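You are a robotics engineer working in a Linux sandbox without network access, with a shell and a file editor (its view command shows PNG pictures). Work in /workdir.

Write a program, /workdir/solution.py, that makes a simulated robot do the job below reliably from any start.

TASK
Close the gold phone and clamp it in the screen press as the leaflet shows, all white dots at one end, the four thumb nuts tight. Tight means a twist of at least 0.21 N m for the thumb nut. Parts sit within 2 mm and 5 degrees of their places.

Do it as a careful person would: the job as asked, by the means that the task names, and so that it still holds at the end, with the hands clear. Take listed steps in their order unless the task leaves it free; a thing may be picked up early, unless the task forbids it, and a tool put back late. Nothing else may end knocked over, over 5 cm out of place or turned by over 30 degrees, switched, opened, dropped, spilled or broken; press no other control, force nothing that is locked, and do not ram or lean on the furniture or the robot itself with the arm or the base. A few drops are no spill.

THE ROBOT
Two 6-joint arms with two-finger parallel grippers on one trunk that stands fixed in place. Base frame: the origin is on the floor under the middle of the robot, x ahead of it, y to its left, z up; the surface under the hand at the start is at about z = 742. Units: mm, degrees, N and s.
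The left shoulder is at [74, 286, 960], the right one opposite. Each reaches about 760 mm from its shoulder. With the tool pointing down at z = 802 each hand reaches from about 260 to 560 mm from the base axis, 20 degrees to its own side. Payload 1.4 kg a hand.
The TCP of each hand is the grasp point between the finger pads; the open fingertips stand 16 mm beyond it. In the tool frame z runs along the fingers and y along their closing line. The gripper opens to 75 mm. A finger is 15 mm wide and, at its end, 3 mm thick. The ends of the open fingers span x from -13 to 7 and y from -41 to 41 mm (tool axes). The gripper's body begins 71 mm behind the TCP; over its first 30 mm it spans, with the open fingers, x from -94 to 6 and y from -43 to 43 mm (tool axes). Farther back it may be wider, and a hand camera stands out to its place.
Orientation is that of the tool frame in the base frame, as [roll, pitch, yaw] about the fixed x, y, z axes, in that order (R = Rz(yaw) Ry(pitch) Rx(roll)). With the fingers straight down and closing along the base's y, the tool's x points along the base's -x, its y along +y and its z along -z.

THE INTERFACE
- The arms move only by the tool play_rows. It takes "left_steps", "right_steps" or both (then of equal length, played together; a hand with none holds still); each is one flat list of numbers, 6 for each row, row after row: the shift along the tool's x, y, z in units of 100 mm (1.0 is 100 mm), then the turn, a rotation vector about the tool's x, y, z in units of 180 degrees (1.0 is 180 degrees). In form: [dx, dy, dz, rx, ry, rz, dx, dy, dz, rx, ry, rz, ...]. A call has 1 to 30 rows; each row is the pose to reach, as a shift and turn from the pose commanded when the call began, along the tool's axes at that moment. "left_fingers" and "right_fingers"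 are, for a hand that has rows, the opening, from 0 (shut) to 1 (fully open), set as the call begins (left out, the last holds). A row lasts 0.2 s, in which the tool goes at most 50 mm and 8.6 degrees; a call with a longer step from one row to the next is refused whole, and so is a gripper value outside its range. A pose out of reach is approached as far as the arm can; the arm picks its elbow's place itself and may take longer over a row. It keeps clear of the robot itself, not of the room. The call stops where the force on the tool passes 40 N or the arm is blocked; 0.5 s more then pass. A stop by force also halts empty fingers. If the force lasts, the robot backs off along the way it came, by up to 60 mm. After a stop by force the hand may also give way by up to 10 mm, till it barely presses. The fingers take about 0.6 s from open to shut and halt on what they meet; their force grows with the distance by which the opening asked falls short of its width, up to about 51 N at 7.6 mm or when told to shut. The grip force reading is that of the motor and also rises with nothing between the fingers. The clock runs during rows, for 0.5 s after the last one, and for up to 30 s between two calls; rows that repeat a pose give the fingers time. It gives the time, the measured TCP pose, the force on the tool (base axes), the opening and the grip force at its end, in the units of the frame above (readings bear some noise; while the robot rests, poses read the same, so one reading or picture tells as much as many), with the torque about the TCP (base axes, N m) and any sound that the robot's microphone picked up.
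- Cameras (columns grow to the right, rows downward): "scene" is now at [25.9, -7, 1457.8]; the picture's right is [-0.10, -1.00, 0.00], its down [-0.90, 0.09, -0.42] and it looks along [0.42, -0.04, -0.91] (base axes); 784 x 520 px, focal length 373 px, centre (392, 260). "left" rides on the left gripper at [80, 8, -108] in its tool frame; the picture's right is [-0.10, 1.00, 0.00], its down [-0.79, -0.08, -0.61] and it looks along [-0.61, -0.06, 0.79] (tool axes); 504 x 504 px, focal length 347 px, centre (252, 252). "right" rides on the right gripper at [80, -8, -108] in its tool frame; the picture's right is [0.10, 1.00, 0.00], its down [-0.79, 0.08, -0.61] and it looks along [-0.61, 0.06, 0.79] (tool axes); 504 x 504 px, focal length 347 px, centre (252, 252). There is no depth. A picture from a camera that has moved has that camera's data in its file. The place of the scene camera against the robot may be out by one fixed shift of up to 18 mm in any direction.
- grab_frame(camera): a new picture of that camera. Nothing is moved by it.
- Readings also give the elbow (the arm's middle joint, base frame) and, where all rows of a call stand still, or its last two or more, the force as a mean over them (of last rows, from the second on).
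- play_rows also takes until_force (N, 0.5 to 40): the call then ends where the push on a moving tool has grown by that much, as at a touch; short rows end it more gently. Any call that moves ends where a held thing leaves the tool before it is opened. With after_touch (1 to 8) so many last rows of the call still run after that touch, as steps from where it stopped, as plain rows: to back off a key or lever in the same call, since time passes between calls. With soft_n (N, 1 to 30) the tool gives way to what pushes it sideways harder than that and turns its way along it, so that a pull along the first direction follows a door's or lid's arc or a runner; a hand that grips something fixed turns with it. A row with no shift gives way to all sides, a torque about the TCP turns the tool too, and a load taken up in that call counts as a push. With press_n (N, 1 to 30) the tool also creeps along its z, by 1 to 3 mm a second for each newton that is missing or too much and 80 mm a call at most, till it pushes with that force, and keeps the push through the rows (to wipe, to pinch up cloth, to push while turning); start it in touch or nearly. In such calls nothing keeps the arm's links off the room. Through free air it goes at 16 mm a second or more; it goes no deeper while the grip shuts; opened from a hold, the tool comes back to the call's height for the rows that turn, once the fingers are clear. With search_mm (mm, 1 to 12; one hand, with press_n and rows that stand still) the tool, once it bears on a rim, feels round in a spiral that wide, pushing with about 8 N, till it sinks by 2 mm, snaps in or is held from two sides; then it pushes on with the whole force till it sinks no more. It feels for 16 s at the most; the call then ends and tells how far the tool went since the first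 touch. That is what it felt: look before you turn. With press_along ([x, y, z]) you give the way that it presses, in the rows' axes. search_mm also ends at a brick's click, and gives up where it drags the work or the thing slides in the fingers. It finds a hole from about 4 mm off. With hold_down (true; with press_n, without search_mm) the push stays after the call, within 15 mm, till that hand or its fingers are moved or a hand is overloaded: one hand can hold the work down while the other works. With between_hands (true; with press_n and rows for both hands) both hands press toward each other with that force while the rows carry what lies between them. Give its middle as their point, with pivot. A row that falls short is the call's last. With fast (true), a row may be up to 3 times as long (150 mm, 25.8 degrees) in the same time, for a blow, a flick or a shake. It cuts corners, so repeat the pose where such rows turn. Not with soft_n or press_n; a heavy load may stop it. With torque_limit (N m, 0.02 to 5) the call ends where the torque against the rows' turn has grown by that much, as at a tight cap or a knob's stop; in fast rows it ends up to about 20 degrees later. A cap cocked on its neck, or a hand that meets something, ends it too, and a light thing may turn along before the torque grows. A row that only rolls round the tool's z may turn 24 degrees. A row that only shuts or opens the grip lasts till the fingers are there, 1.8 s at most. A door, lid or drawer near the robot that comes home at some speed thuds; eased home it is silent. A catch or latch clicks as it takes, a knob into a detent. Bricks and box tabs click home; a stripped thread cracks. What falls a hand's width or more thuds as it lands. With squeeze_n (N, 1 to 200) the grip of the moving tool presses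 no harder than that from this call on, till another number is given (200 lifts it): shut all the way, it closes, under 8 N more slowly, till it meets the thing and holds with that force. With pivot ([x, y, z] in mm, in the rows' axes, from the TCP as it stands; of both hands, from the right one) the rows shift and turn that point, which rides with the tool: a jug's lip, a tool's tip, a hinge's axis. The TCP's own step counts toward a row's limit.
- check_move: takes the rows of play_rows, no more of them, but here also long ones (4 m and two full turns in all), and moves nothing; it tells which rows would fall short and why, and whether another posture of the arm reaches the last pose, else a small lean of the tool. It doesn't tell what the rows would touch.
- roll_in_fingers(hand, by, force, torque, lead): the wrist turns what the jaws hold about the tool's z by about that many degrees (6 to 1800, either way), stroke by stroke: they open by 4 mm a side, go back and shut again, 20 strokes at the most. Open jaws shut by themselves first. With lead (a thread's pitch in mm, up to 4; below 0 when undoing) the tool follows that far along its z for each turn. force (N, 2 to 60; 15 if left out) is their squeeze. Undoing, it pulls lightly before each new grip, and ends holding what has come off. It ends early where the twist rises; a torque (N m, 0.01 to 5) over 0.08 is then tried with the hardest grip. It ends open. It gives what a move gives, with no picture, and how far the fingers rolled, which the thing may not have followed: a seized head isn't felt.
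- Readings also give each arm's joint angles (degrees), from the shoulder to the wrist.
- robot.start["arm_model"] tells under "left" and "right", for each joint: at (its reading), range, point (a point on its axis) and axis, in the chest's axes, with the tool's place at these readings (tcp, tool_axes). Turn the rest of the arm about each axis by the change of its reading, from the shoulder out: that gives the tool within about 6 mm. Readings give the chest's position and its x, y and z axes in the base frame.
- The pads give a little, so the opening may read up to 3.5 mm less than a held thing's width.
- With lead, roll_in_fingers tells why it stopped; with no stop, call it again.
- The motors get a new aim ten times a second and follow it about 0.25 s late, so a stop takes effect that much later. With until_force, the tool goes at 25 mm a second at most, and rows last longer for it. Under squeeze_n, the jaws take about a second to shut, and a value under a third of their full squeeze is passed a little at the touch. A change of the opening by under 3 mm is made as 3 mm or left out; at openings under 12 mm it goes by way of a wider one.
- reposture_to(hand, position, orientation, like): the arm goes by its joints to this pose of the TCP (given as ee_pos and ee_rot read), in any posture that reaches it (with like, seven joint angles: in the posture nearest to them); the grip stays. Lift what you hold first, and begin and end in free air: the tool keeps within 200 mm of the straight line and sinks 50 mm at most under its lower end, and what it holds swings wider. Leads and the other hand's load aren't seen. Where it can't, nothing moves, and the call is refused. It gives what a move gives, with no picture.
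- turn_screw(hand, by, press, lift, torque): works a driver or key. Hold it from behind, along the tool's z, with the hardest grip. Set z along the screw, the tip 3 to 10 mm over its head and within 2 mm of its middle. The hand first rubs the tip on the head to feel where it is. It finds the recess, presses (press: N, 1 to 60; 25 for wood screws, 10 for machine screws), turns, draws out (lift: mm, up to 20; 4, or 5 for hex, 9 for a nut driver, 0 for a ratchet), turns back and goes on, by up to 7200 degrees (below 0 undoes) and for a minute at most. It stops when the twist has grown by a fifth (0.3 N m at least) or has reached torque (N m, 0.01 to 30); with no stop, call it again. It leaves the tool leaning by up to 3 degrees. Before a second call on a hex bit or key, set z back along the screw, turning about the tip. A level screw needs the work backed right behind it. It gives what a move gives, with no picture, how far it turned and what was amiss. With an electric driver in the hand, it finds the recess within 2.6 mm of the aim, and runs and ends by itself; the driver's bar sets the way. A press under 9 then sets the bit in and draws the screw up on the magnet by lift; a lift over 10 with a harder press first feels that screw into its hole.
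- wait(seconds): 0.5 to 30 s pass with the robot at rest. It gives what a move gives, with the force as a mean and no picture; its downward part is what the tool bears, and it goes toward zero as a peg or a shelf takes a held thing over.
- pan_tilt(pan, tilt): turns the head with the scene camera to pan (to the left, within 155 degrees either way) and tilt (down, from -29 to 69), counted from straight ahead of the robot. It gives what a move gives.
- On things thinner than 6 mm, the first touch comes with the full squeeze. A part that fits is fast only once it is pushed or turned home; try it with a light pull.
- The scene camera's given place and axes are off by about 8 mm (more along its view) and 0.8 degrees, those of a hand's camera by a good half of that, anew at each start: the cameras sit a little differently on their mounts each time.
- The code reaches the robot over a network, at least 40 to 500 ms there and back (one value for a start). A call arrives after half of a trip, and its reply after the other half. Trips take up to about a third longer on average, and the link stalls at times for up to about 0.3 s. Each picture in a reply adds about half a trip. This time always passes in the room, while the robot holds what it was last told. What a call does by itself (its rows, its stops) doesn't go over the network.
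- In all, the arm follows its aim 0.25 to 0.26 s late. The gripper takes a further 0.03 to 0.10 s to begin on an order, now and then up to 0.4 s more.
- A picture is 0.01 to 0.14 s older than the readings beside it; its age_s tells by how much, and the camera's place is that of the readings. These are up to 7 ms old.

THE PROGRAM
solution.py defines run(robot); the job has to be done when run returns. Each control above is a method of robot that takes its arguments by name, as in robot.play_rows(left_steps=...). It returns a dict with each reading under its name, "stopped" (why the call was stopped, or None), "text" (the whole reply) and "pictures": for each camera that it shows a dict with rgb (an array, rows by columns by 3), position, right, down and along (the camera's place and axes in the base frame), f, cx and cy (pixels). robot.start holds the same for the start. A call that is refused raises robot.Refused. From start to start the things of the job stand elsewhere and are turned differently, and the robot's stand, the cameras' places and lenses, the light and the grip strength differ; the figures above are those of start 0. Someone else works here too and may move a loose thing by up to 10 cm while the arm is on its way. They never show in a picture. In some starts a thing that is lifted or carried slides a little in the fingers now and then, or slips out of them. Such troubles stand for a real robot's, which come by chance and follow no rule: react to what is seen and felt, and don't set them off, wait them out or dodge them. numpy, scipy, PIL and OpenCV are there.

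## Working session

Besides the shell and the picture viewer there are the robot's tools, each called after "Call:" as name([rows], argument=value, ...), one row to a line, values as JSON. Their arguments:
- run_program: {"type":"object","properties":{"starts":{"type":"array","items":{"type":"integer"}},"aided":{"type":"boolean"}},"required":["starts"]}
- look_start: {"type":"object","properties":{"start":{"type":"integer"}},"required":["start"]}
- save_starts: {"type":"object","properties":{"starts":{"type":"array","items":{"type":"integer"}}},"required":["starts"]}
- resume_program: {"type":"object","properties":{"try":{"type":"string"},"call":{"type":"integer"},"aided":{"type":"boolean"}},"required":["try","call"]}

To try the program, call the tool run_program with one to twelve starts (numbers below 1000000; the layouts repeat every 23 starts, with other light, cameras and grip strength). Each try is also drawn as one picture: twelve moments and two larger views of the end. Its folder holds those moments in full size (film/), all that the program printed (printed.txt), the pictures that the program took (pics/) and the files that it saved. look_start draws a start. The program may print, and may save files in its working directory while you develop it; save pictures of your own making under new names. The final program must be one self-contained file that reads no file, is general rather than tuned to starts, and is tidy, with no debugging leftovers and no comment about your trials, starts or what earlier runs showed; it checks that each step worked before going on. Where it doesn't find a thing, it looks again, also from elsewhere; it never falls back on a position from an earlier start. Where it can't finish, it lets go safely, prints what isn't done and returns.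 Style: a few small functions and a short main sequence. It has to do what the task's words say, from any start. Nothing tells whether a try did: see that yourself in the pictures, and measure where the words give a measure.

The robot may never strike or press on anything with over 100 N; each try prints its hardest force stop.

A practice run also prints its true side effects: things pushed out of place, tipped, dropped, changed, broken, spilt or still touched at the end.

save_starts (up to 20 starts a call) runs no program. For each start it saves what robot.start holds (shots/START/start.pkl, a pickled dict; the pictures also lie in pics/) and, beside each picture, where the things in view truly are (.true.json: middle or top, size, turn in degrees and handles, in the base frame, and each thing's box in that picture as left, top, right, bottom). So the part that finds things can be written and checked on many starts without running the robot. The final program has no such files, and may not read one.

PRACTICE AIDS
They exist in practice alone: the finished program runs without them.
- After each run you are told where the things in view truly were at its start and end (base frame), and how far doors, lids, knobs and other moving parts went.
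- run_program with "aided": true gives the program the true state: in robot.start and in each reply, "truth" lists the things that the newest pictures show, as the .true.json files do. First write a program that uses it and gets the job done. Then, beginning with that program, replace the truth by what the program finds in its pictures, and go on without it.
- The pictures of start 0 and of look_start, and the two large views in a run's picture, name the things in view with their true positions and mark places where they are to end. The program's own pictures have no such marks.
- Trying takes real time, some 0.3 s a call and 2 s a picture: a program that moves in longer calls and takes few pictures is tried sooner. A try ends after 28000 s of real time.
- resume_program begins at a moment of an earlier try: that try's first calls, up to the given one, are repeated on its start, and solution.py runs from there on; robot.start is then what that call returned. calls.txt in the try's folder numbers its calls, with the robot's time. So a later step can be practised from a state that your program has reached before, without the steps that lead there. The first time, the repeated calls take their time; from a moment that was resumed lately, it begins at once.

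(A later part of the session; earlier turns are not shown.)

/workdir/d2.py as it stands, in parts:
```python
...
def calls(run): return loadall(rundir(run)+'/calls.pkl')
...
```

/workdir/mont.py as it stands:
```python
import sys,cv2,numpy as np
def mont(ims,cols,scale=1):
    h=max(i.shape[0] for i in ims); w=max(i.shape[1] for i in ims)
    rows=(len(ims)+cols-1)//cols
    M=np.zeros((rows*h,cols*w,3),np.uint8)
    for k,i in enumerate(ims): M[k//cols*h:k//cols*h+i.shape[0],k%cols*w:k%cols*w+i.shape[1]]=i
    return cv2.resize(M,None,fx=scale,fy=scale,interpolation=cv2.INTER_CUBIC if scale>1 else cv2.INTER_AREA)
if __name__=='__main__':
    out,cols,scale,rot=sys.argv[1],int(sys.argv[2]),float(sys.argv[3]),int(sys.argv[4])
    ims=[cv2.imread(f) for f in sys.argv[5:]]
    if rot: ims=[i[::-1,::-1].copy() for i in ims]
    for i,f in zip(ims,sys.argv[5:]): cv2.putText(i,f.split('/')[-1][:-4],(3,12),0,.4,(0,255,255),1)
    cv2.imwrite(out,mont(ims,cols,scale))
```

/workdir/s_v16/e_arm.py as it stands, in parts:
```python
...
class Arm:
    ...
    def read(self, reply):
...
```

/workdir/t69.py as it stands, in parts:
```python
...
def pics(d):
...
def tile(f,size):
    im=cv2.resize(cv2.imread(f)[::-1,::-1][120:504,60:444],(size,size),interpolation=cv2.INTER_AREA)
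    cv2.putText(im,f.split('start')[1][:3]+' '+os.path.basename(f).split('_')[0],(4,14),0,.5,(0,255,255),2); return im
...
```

View /workdir/pics/layers071.png

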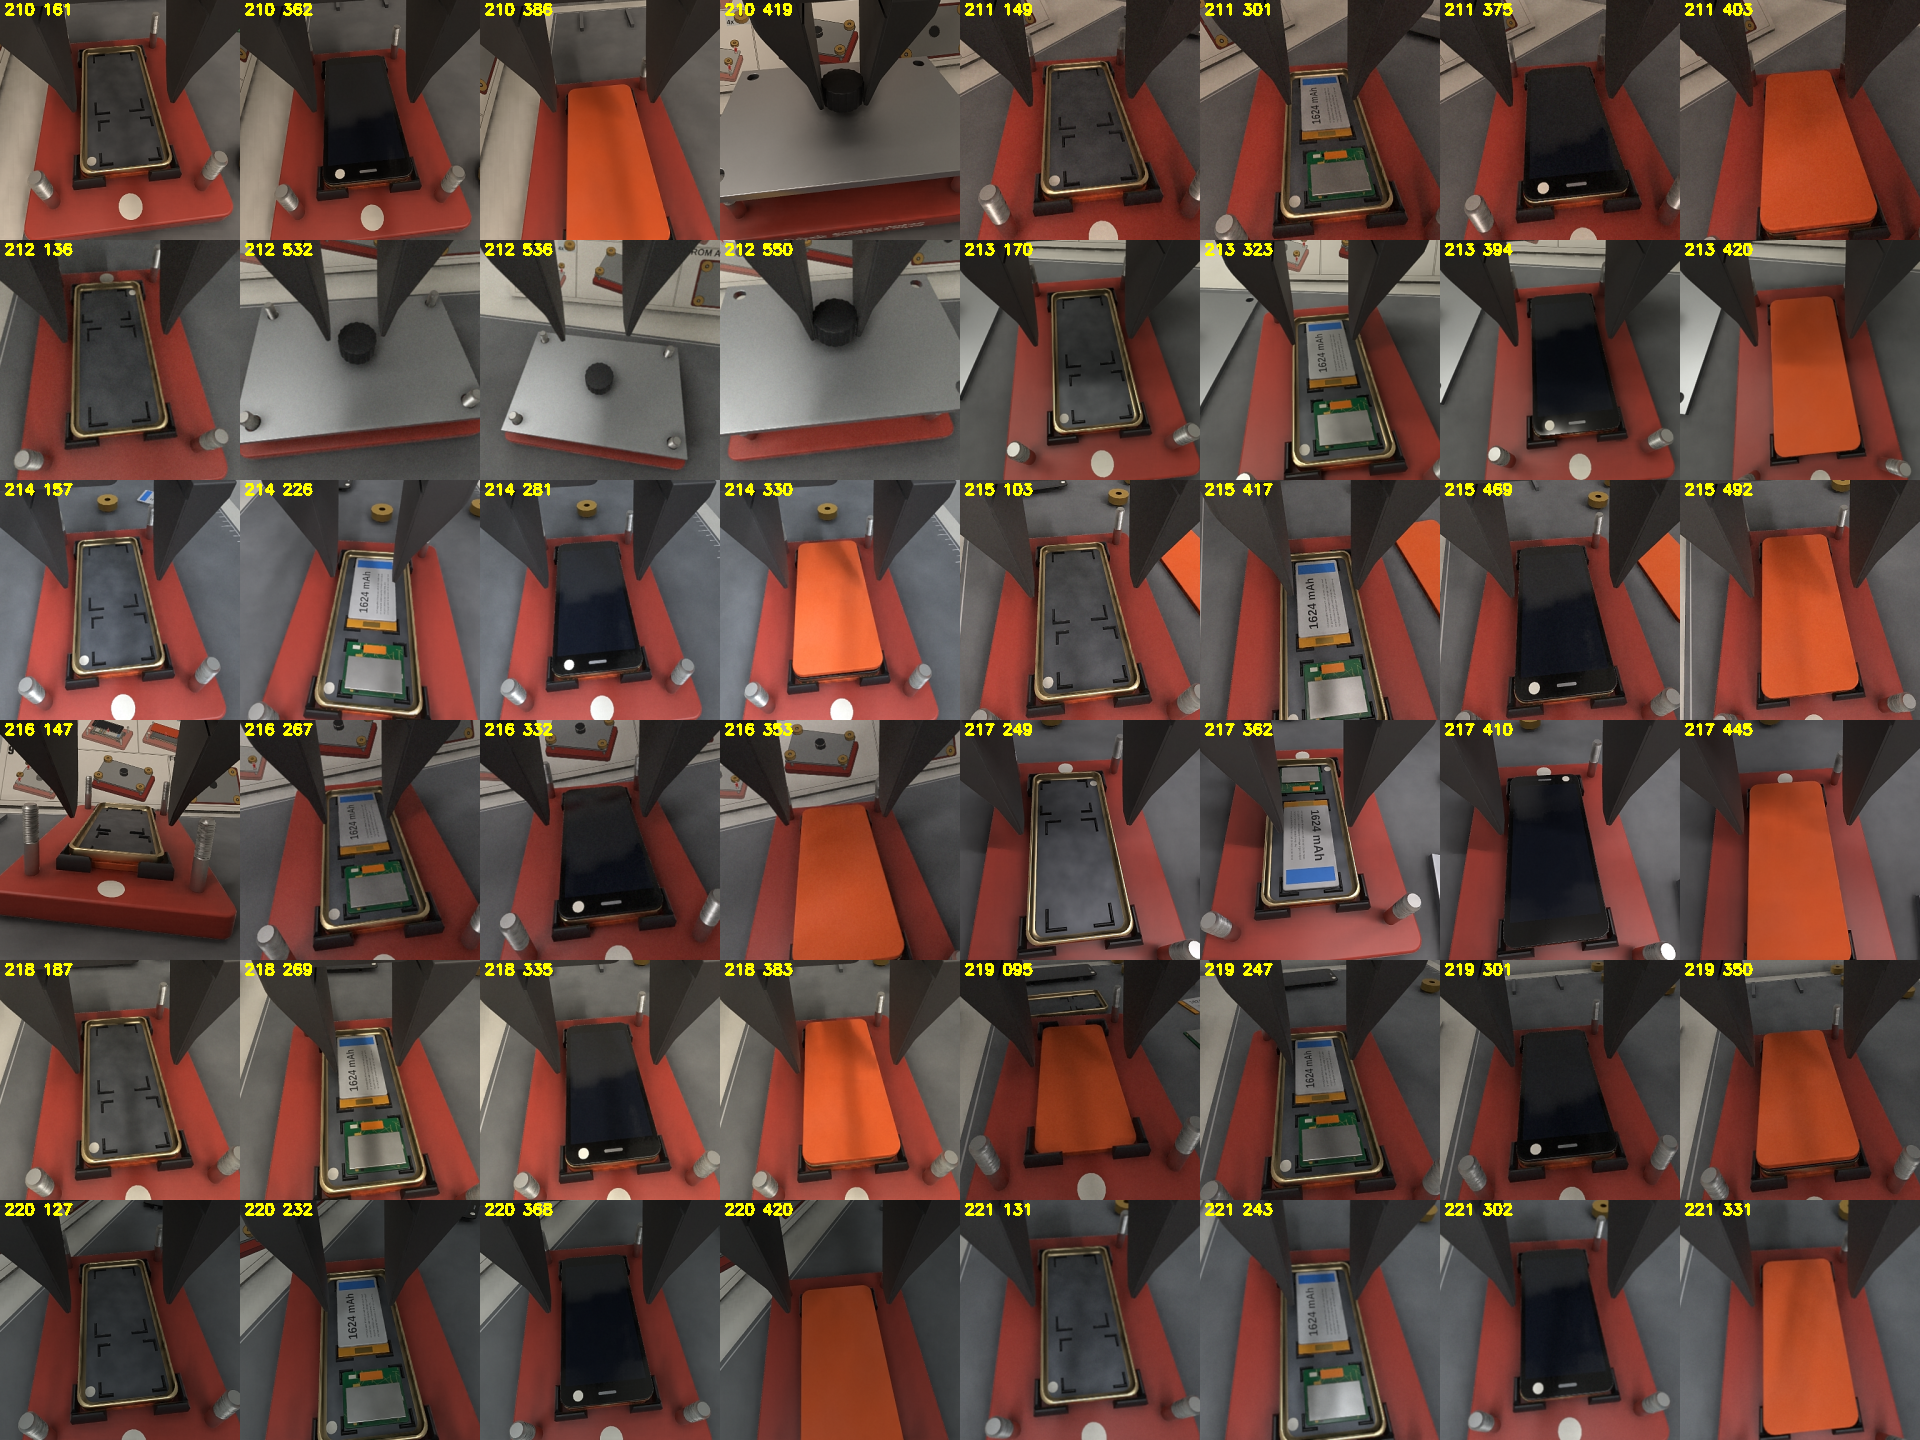

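View /workdir/pics/slips071.png

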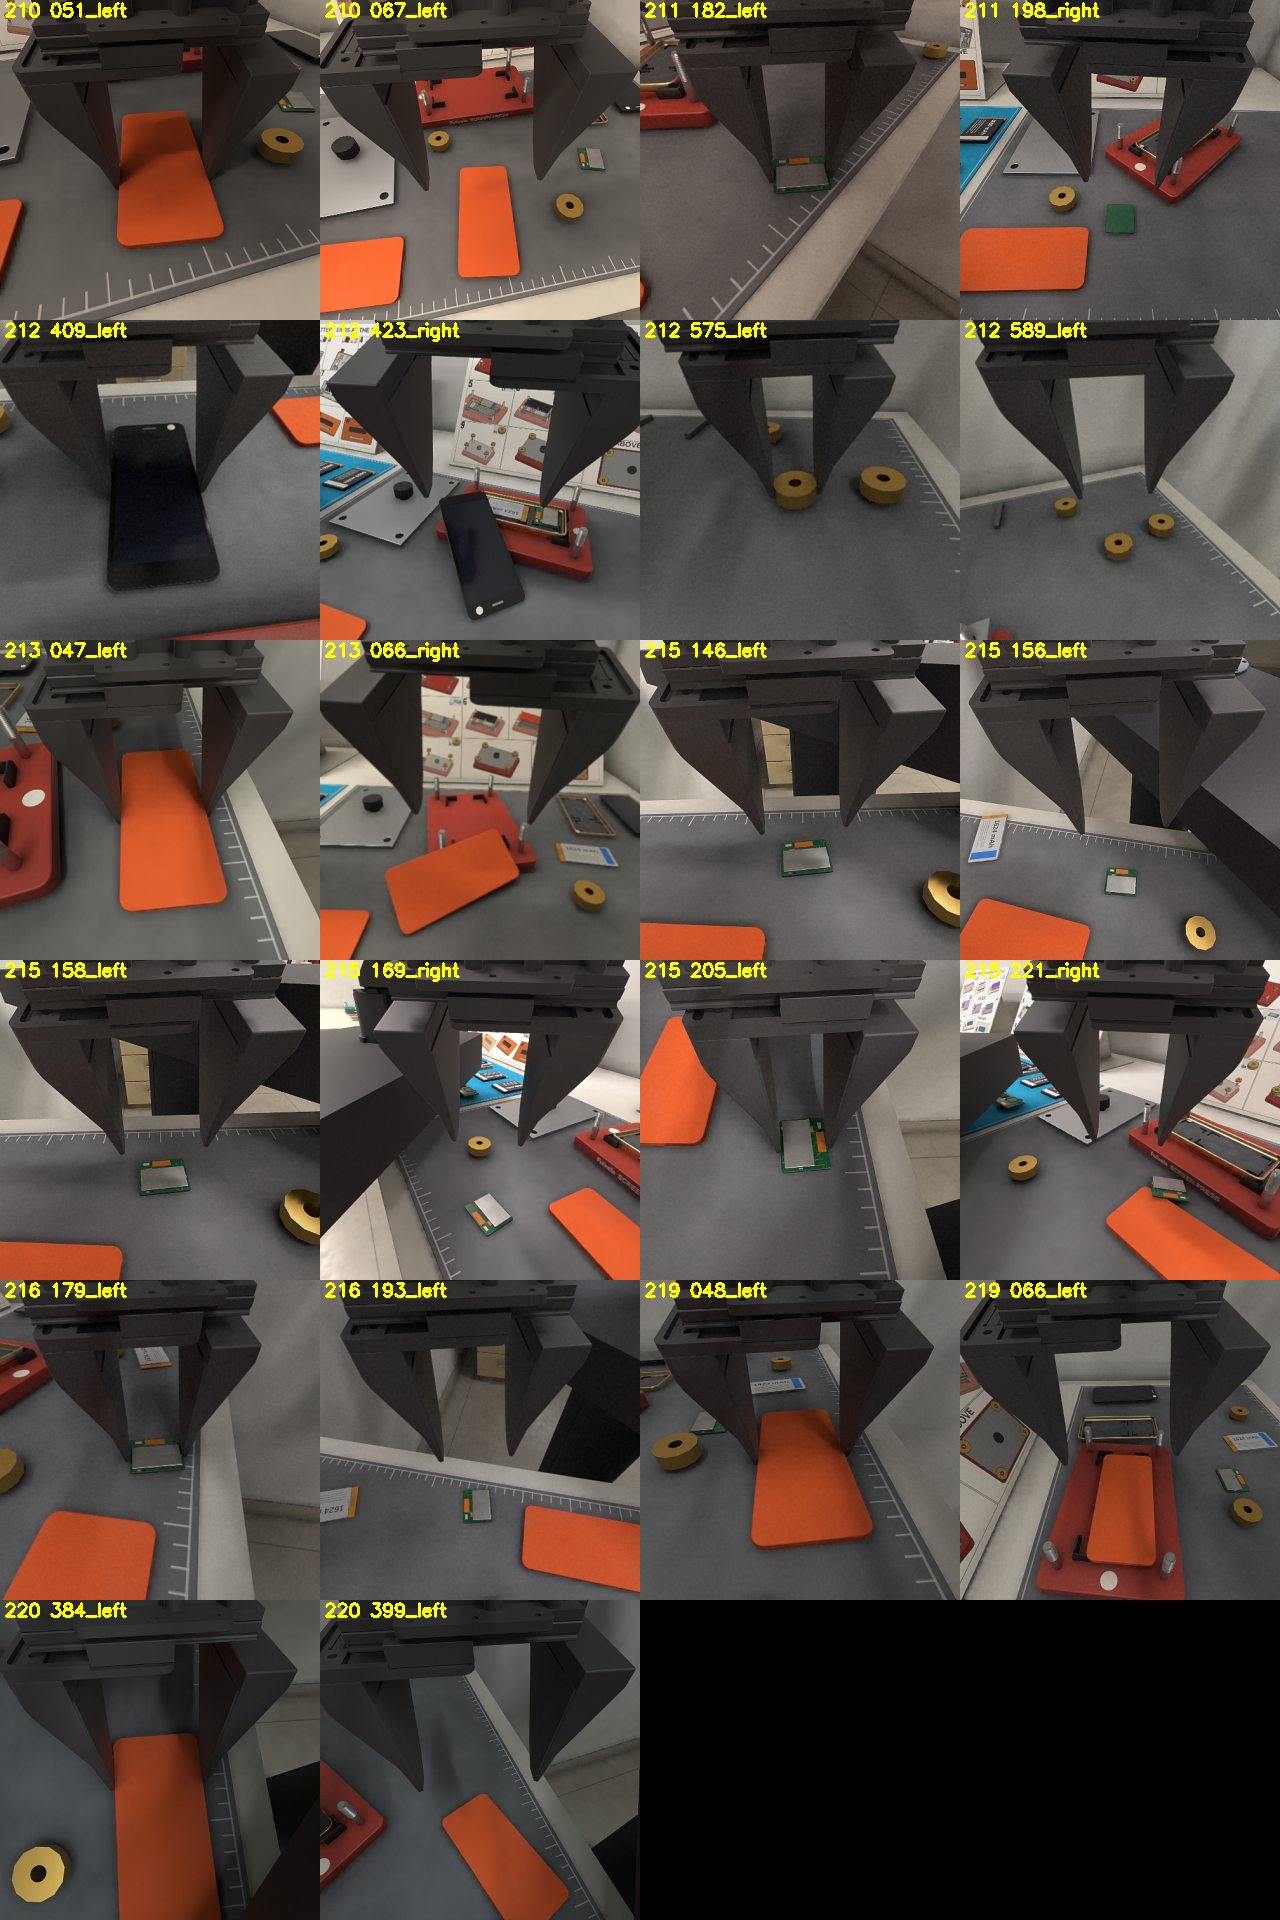

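```bash
cd /workdir && python3 - <<'E'
import glob,cv2,os
from t69 import pics,tile
from mont import mont
ims=[]
for s in (210,212,219):
    F=pics(f'runs/071_start{s}'); print(s,[os.path.basename(f) for f in F])
    ims+=[tile(f,300) for f in F]
cv2.imwrite('pics/m.png',mont(ims,6))
d='runs/071_start219'
F=sorted(glob.glob(d+'/pics/*.png'),key=lambda f:int(os.path.basename(f).split('_')[0]))[3:]
L=open(d+'/calls.txt').read().splitlines()
N=[l.split()[:2] for l in L if 'grab_frame' in l]
for f,n in list(zip(F,N))[-45:]: print(os.path.basename(f),n,end='; ')
ims=[]
for f in F[-24:]:
    im=cv2.resize(cv2.imread(f)[::-1,::-1],(320,320),interpolation=cv2.INTER_AREA)
    cv2.putText(im,os.path.basename(f)[:-4],(4,16),0,.6,(0,255,255),2); ims.append(im)
cv2.imwrite('pics/m1.png',mont(ims,6))
E
```

```text
210 ['104_left.png', '161_left.png', '218_left.png', '275_left.png', '362_left.png', '386_left.png', '419_left.png', '426_left.png']
212 ['074_left.png', '136_left.png', '374_left.png', '399_left.png', '488_left.png', '509_left.png', '532_left.png', '536_left.png', '550_left.png', '560_left.png']
219 ['077_left.png', '095_left.png', '151_left.png', '193_left.png', '247_left.png', '301_left.png', '350_left.png', '383_left.png']
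630_right.png ['579', '906.6']; 636_left.png ['585', '919.7']; 638_left.png ['587', '922.7']; 644_left.png ['593', '930.5']; 647_left.png ['596', '935.5']; 650_left.png ['598', '937.8']; 658_left.png ['606', '946.9']; 661_left.png ['609', '949.8']; 672_left.png ['620', '962.4']; 675_left.png ['623', '965.9']; 678_left.png ['626', '972.9']; 730_left.png ['676', '1069.0']; 735_right.png ['681', '1080.6']; 737_right.png ['683', '1084.2']; 743_right.png ['689', '1091.8']; 747_right.png ['692', '1097.6']; 749_right.png ['694', '1099.6']; 758_right.png ['703', '1109.9']; 761_right.png ['706', '1113.5']; 764_right.png ['709', '1118.4']; 834_right.png ['777', '1239.0']; 838_left.png ['781', '1250.4']; 860_left.png ['802', '1282.5']; 868_left.png ['810', '1298.1']; 881_left.png ['823', '1318.1']; 888_left.png ['830', '1331.9']; 901_left.png ['842', '1352.9']; 906_left.png ['847', '1365.7']; 916_left.png ['857', '1383.2']; 924_left.png ['865', '1398.3']; 955_left.png ['895', '1430.7']; 974_left.png ['914', '1449.6']; 995_left.png ['935', '1471.7']; 1025_left.png ['964', '1501.9']; 1047_left.png ['986', '1528.3']; 1066_left.png ['1005', '1550.0']; 1100_left.png ['1038', '1584.4']; 1120_left.png ['1058', '1608.9']; 1147_left.png ['1085', '1639.3']; 1166_left.png ['1104', '1661.5']; 1189_left.png ['1126', '1688.5']; 1209_left.png ['1146', '1710.4']; 1230_left.png ['1167', '1736.7']; 1242_left.png ['1179', '1751.0']; 1264_left.png ['1200', '1777.9']; 
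```

View /workdir/pics/m.png

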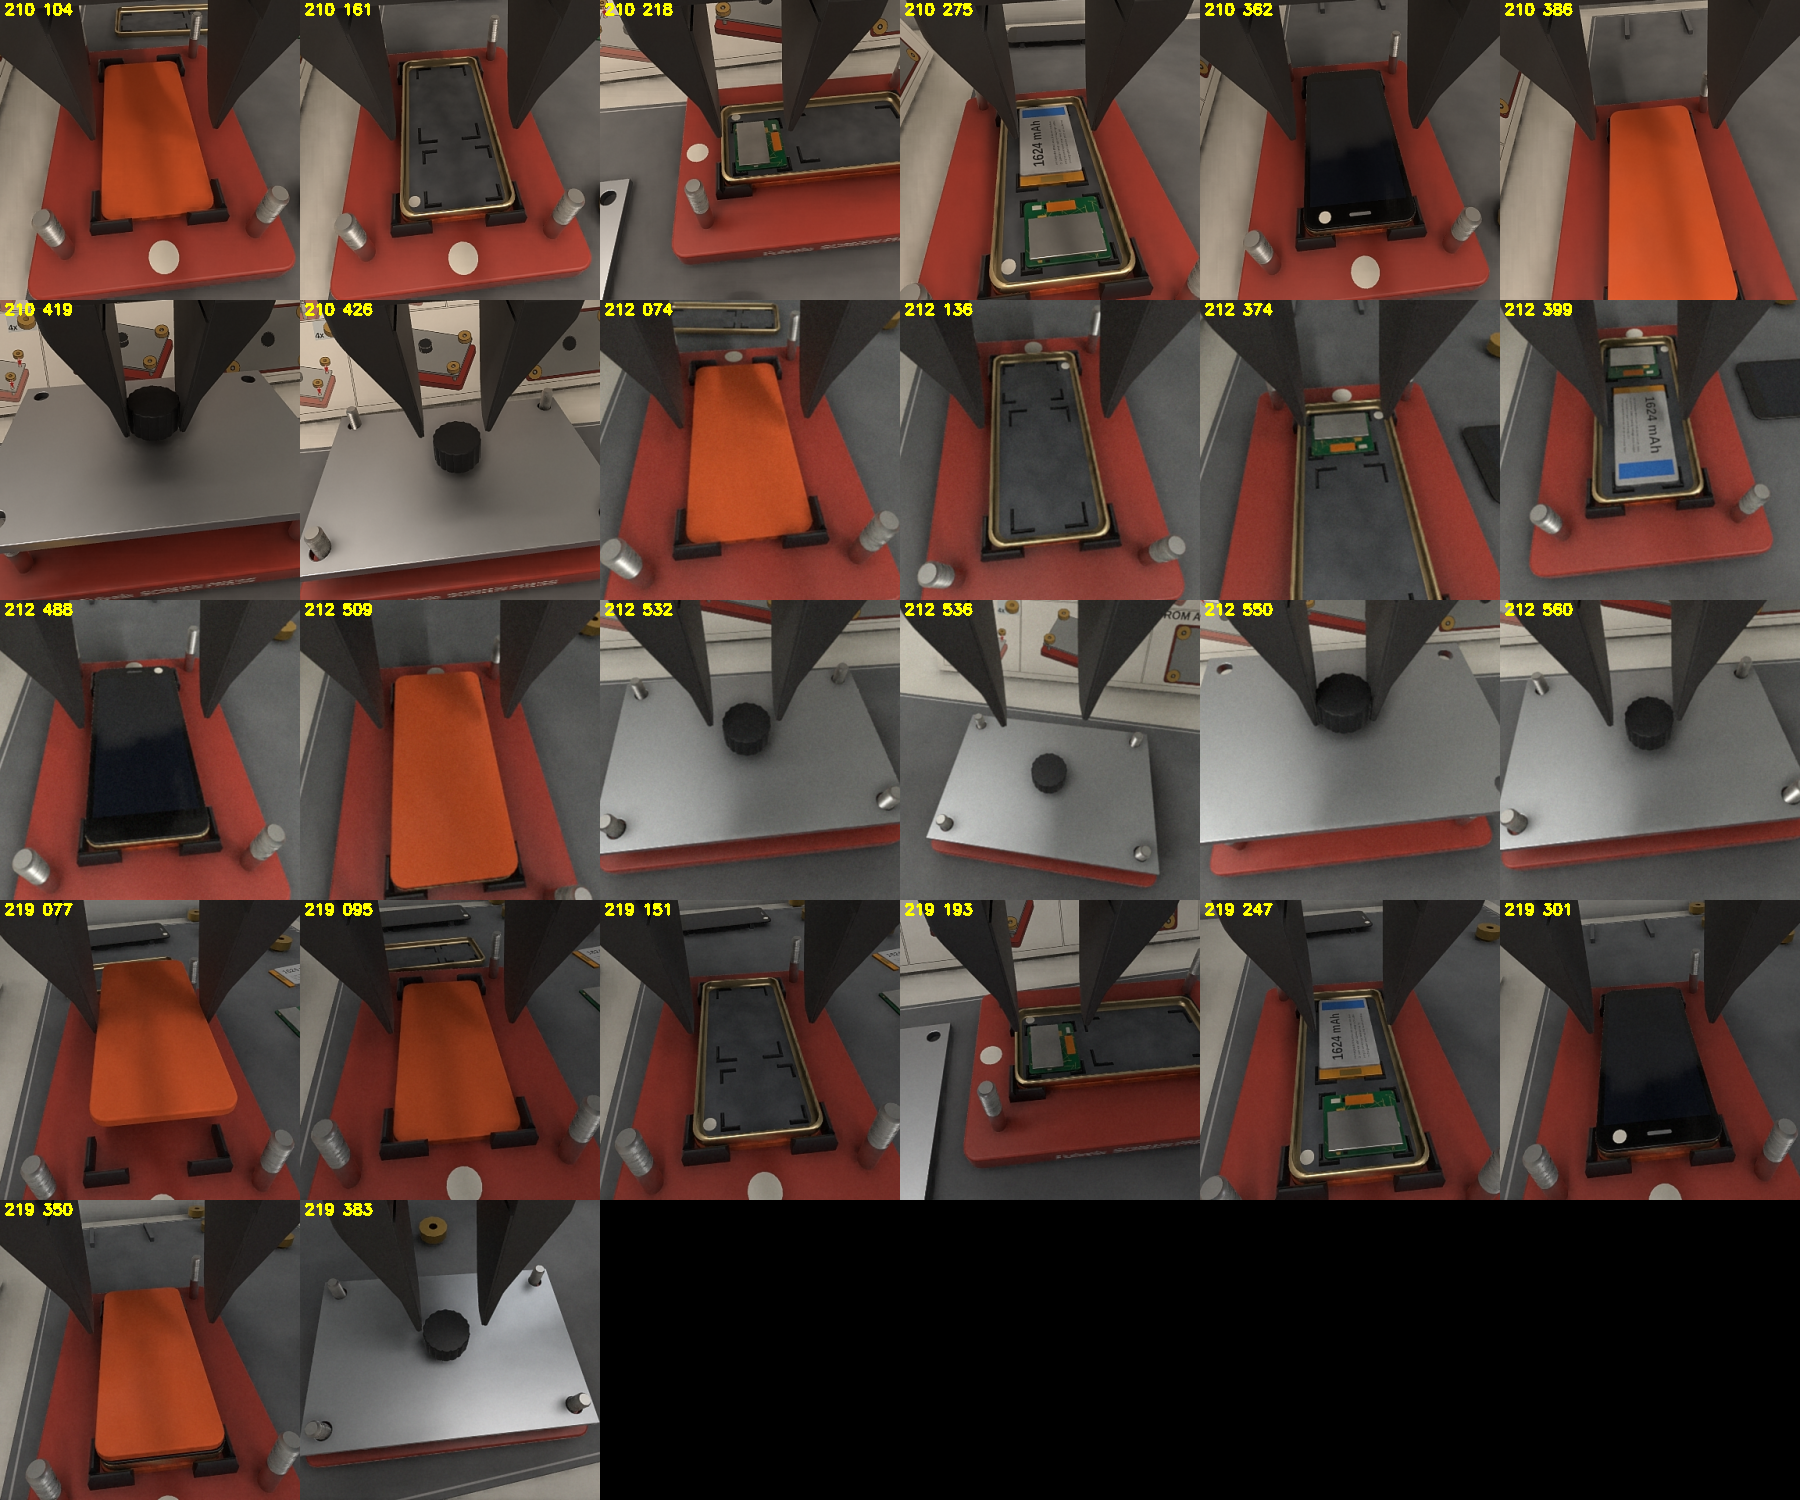

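View /workdir/pics/m1.png

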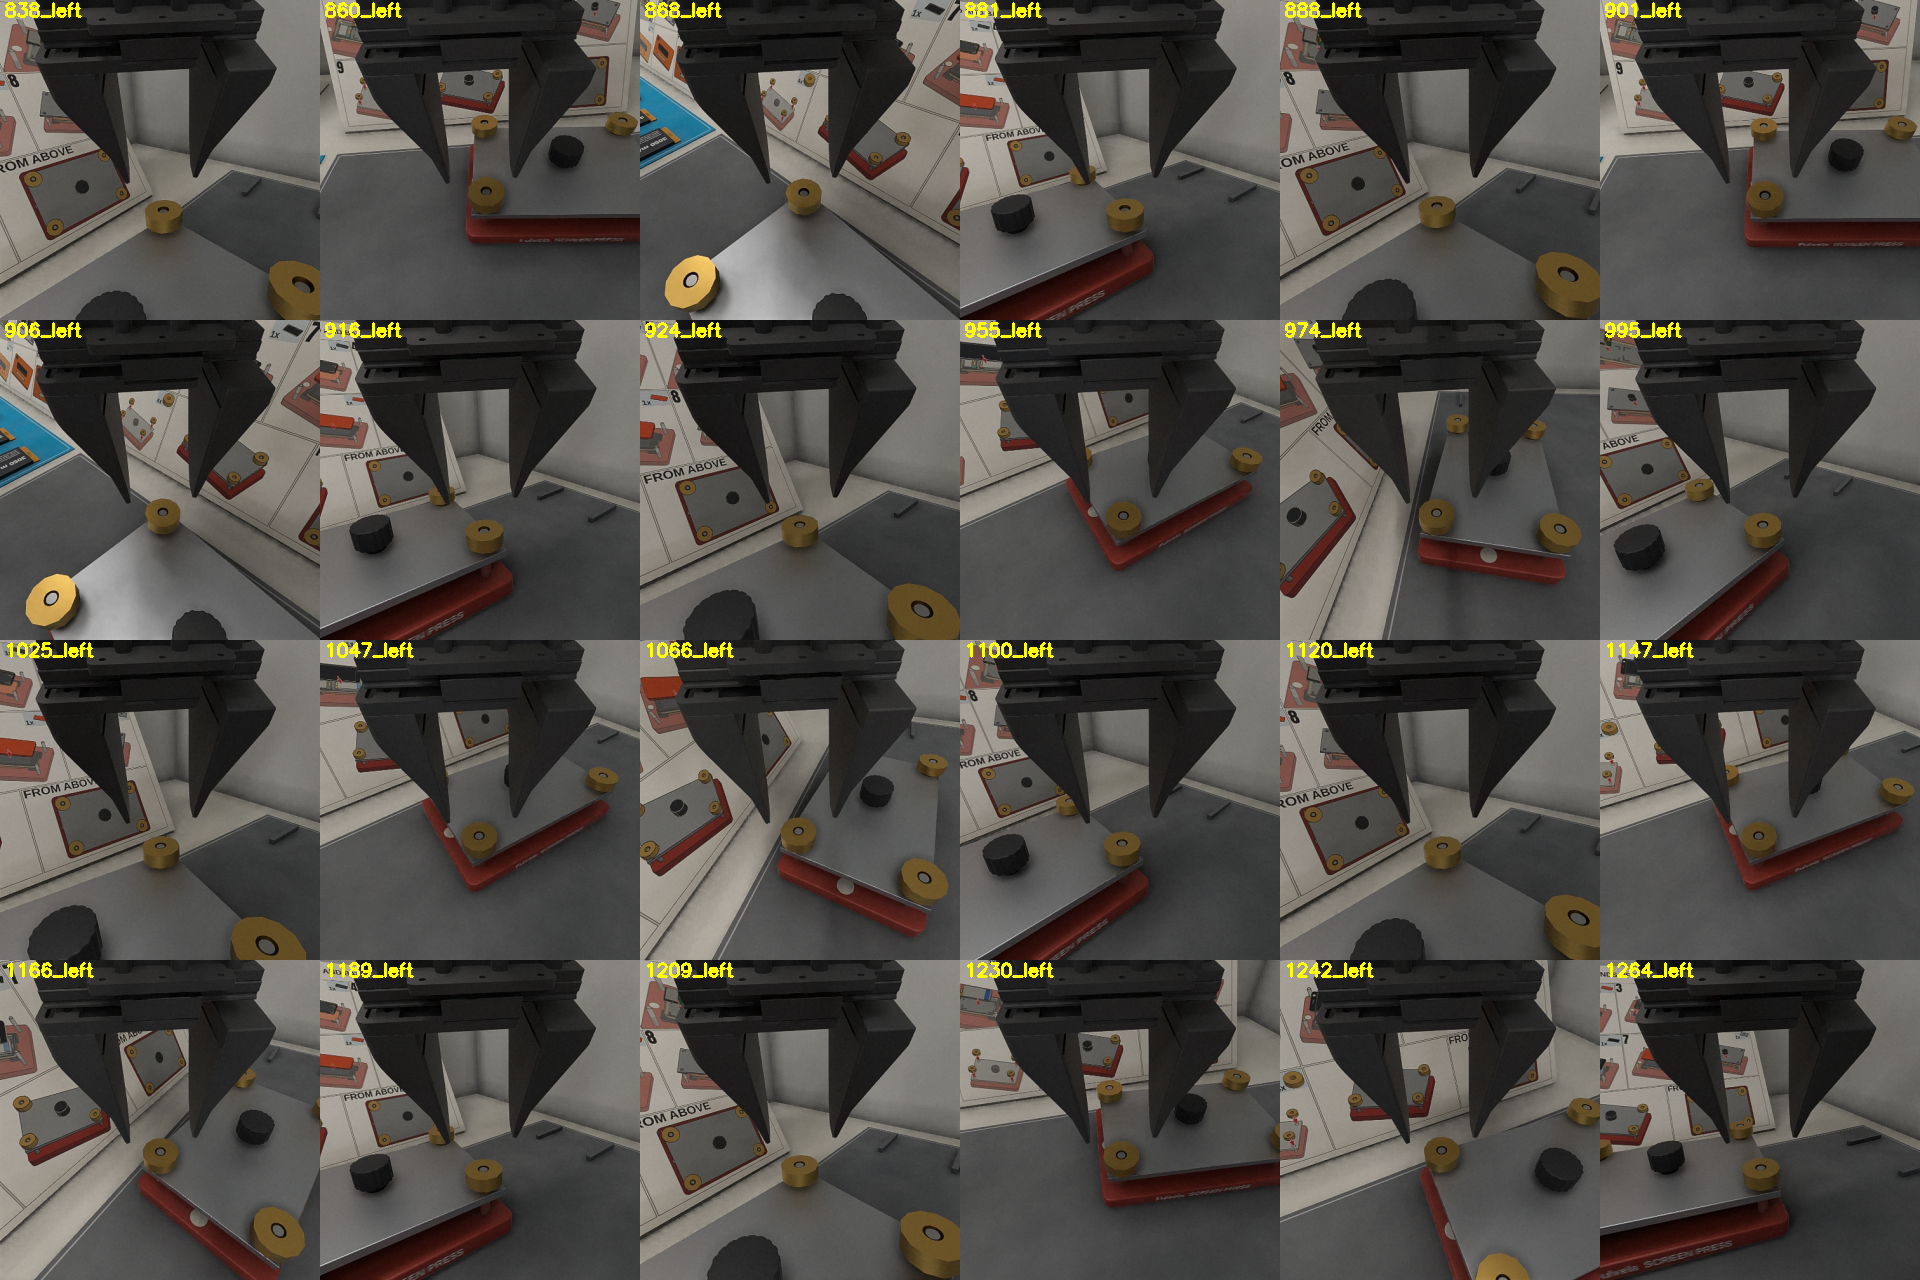

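```bash
cd /workdir && cat devhead.py build.py; cat x11.py; cat limit.txt resume.txt; grep -n "^def \|^class \|    def " s/f_bench.py s/h_skills.py; tail -3 runs/071_start219/calls.txt
```

```text
import pickle as _pk, time as _tm, os as _os
np.set_printoptions(precision=2, suppress=True, linewidth=200)
_DEV = dict(calls=0, pics=0, t=0.0, truth=None)
def _fmt(a):
    if isinstance(a, (float, np.floating)): return '%.2f' % a
    return str(a)
def dev_log(*a):
    with open('log.txt', 'a') as f: f.write('[%d %.0fs] ' % (_DEV['calls'], _DEV['t']) + ' '.join(_fmt(x) for x in a) + '\n')
def dev_view(bench, view):
    dev_log('  pic', _DEV['pics'], ' '.join('%s:%.2f/%.0f' % (t.kind[:5], t.match, t.seen) for t in bench.scenery() if t.seen > 5 and (t.kind != 'robot' or t.parent is view.camera.parent)))
    with open('views.pkl', 'ab') as f:
        _pk.dump(dict(call=_DEV['calls'], pic=_DEV['pics'], camera=view.camera.pose, things=[(t.kind if t.kind != 'robot' else {id(PALM): 'palm', id(DECK): 'deck', id(FINGERS[1]): 'f1', id(FINGERS[-1]): 'f-1'}[id(t.shape)], t.pose, t.match, t.seen, bench.belief.nodes.index(t), t.parent and bench.belief.nodes.index(t.parent)) for t in bench.scenery()]), f)
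def dev_state(bench):
    N = bench.belief.nodes
    return dict(cov=bench.belief.cov.astype(np.float64), nodes=[(n.parent and N.index(n.parent), n.local, n.error) for n in N], arms=[{k: v for k, v in a.__dict__.items() if isinstance(v, (np.ndarray, float, int))} for a in bench.arms], dev=dict(_DEV), wound=[n.wound for n in N])
def dev_load(bench, s):
    N = bench.belief.nodes
    bench.belief.cov = s['cov'].copy()
    for n, (p, l, e) in zip(N, s['nodes']): n.parent, n.local, n.error = (None if p is None else N[p]), l, e
    for n, w in zip(N, s.get('wound', [])): n.wound = w
    for a, d in zip(bench.arms, s['arms']): a.__dict__.update(d)
    _DEV.update(s['dev'])
def dev_mark(bench, name):
    dev_log('MARK', name)
    _pk.dump(dev_state(bench), open('mark_%d.pkl' % _DEV['calls'], 'wb'))
class DevRobot:
    def __init__(s, robot):
        s._r, s.start, s.Refused = robot, robot.start, robot.Refused
        if robot.start.get('time_s'):
            s.start = {**_pk.load(open('/workdir/shots/0/start.pkl', 'rb')), 'time_s': 1}
        with open('calls.pkl', 'ab') as f: _pk.dump(('start', {}, dict(robot.start), 0), f)
    def __getattr__(s, name):
        def call(**kw):
            if _os.path.exists('/workdir/STOP') or _os.path.exists('STOP') or _DEV['t'] > float(open('/workdir/limit.txt').read()): raise RuntimeError('dev cut-off')
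            r = getattr(s._r, name)(**kw)
            _DEV['calls'] += 1; _DEV['t'] = r.get('time_s', _DEV['t']); _DEV['pics'] += name == 'grab_frame'
            s.last = r
            d = dict(r); d['pictures'] = {k: {**p, 'rgb': cv2.imencode('.png', p['rgb'], [cv2.IMWRITE_PNG_COMPRESSION, 1])[1]} for k, p in r.get('pictures', {}).items()}
            with open('calls.pkl', 'ab') as f: _pk.dump((name, kw, d, _DEV['calls']), f)
            if r.get('stopped'): dev_log('STOPPED', r['stopped'])
            for line in r.get('text', '').split('\n'):
                if 'heard' in line or 'out of reach' in line: dev_log('TEXT', line[:300])
            return r
        return call

def dev_resume(bench, steps):
    if 'cut' in eval(open('/workdir/faults.txt').read()).get(int(_os.getcwd().split('start')[-1]), ''): _DEV['cut'] = len(steps) - 7; del steps[7:]
    if not bench.robot.start.get('time_s'): return False
    path, skip, count = eval(open('/workdir/resume.txt').read())[int(__import__('re').search(r'start(\d+)', _os.getcwd()).group(1))]
    if path == 'cold':
        base, plate, pad, second_pad, screen, phone, battery, *nuts, board = bench.parts
        [arm.renew_aim() for arm in bench.arms]; lost = [pad, phone, board, battery, screen][skip]
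        loose = [phone, board, battery, screen][skip:]
        survey(bench, [bench.mat, base, plate, second_pad, *nuts, *loose])
        for p, parent, off in [(pad, base, (0, 0, 16.5)), (phone, base, (0, 0, 21.7)), (board, phone, (*BOARD_POCKET, 1.3)), (battery, phone, (*BATTERY_POCKET, 1.3))][:skip]:
            p.hang(parent, shift(*off), LET_GO)
        survey(bench, [lost], strayed=True)
        for arm in bench.arms[::-1]: calibrate(bench, arm)
        survey(bench, [lost], strayed=True)
        del steps[:skip + 1]; del steps[count:]
        return True
    path = '/workdir/runs/%s/mark_%s.pkl' % tuple(path.split(':'))
    dev_load(bench, _pk.load(open(path, 'rb')))
    del steps[:len(steps) - _DEV['left'] + int(skip)]
    for arm in bench.arms: arm.adrift = arm.side in (bench.robot._r.start.get('stopped') or '')
    _DEV['cut'] = max(0, len(steps) - count); del steps[count:]
    for part in bench.parts:
        if any(part.parent is arm.tool for arm in bench.arms): recover(bench, part)
    return True

def dev_truth(robot, nut):
    A = robot.last.get('truth') or []
    T = [t for t in A if t['name'] == 'thumb nut']
    if not T: return ''
    t = min(T, key=lambda t: norm(nut.pose[:2, 3] - t['centre'][:2]))
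    return 'true yaw %d z %d %s' % (t['yaw'], t['centre'][2], t['foot_top_z']) + ''.join(' plate %s %d %s' % (p['centre'][:2], p['yaw'], p['foot_top_z']) for p in A if p['name'] == 'press plate')


def dev_fault(bench, arm, part):
    start = int(_os.getcwd().split('start')[-1]); key = 'fault%d' % bench.parts.index(part)
    plan = eval(open('/workdir/faults.txt').read()).get(start, '')
    if part.kind not in plan or _DEV.get(key): return
    _DEV[key] = 1; rng = np.random.default_rng([start, bench.parts.index(part)])
    off = rng.uniform(-35, 35, 2) + (bench.base.pose[:2, 3] - part.pose[:2, 3]) * 0.3
    if 'far' in plan:
        way = rng.uniform(0, 2 * np.pi); off = bench.base.pose[:2, :2] @ (rng.uniform(0.6, 1.1) * np.array([95 * np.cos(way), 70 * np.sin(way)]))
        if off @ (arm.tool.pose[:2, 3] - SHOULDER[arm.side][:2]) > 0: off = -off
        dev_log('far fault')
    arm.follow([arm.solve(shift(z=15) @ arm.tool.pose), arm.solve(shift(*off, 20) @ arm.tool.pose @ turn(Z, rng.uniform(-20, 20)))])
    arm.grip(75); arm.rest(); dev_log('FAULT', part.kind, off)


def dev_find(bench, part, belief, match, likeness):
    s = belief[1][bench.belief.nodes.index(part)]; p = s['local'] @ s['error']
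    if match > 0.5: dev_log('  find', part.kind, p[:3, 3], heading(p), tilt(p), match, s['seen'], likeness)


def dev_flip(bench, part):
    global turns_of
    start = int(_os.getcwd().split('start')[-1]); key = 'flip%d' % bench.parts.index(part)
    if part.kind.upper() not in eval(open('/workdir/faults.txt').read()).get(start, '') or _DEV.get(key): return
    _DEV[key] = 1; real = turns_of
    def fake(p, pose):
        h, e, poor = real(p, pose); return h, e, poor + 60 * e[:, 2, 2]
    turns_of = fake
    try: turn_up(bench, part)
    except Trouble as e: dev_log('flip trouble', e)
    turns_of = real; dev_log('FAULT flipped', part.kind); dev_mark(bench, 'flipped')
"""build.py [final | extra files...]"""
import sys,glob
src=''.join(open(f).read() for f in sorted(glob.glob('/workdir/s/[a-z]_*.py')))
if sys.argv[1:]==['final']:
    src=''.join(l for l in src.splitlines(True) if '#DEV' not in l)
else:
    src='import os\nos.environ["OPENBLAS_NUM_THREADS"]="1"\n'+src+'\ncv2.setNumThreads(1)\n'
    src+=open('/workdir/devhead.py').read()+''.join('\n'+open(f).read() for f in sys.argv[1:])
open('/workdir/solution.py','w').write(src); compile(src,'solution.py','exec')

_real_check = Bench.check_side
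def _check(self, view, part):
    if _DEV.get('blind') is not None and self.parts.index(part) == _DEV['blind']:
        if part.parent is self.room: return
        _DEV['blind'] = None
    _real_check(self, view, part)
Bench.check_side = _check

def dev_flip(bench, part):
    global turns_of
    k = bench.parts.index(part); start = int(_os.getcwd().split('start')[-1])
    if k not in (7, 9) or _DEV.get('flip%d' % k): return
    _DEV['flip%d' % k] = 1; real = turns_of
    def fake(p, pose):
        over = p.shape.upturned(); h, e, poor = real(p, pose @ over); return over @ h, e @ over, poor
    turns_of = fake
    def step(count):
        if tilt(part.pose) < 165: turn_up(bench, part)
        return tilt(part.pose) > 165
    try: persist(bench, part, step, 5)
    except Trouble as e: dev_log('flip trouble', e)
    turns_of = real; dev_log('FAULT flipped', part.kind, tilt(part.pose), dev_truth(bench.robot, part))
    if tilt(part.pose) > 165:
        bench.lay(part, part.pose @ part.shape.upturned())
        if k == 9: _DEV['blind'] = k
    dev_mark(bench, 'flipped')

_real_leaflet = leaflet
def leaflet(bench):
    return _real_leaflet(bench)[:-2]
3000
{170:('cold',4,2)}
s/f_bench.py:14:def attitudes_of(part, strayed, from_head):
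s/f_bench.py:22:class Bench:
s/f_bench.py:25:    def __init__(self, robot):
s/f_bench.py:35:    def scenery(self):
s/f_bench.py:39:    def picture(self, arm):
s/f_bench.py:53:    def overview(self, pan, down):
s/f_bench.py:60:    def track(self, view, schedule):
s/f_bench.py:76:    def look(self, arm, part):
s/f_bench.py:93:    def lay(self, part, pose):
s/f_bench.py:102:    def on_bench(self, pose, margin=0):
s/f_bench.py:106:    def supports(self, part):
s/f_bench.py:110:    def settled(self, view, part, pose):
s/f_bench.py:117:    def dropped(self, view, part):
s/f_bench.py:123:    def landings(self, view, part, pose):
s/f_bench.py:131:    def unsteadiness(self, part):
s/f_bench.py:138:    def perches(self, view, part, pose):
s/f_bench.py:145:    def try_pose(self, view, part, pose, strayed):
s/f_bench.py:162:    def check_side(self, view, part):
s/f_bench.py:175:    def is_absent(self, view, part, pose):
s/f_bench.py:180:    def guesses(self, view, part, around, radius, strayed, attitudes):
s/f_bench.py:196:    def find(self, view, part, around, radius, strayed=False):
s/f_bench.py:198:        def rate(likeness, poses):
s/h_skills.py:9:def travel(bench, arm, goal, load=None, wanted_gap=22.0):
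s/h_skills.py:19:def withdraw(arm, height=LIFT, **options):
s/h_skills.py:23:def is_parked(arm):
s/h_skills.py:27:def park(bench, arm):
s/h_skills.py:32:def fold_arms(bench):
s/h_skills.py:38:def hover(bench, arm, points, weights, wrist):
s/h_skills.py:54:def views(bench, last_seen):
s/h_skills.py:67:def is_plain(part):
s/h_skills.py:72:def survey(bench, missing, strayed=False):
s/h_skills.py:91:def calibrate(bench, arm):
1215 1795.3 s play_rows
1216 1797.3 s play_rows
1217 1802.2 s play_rows
```

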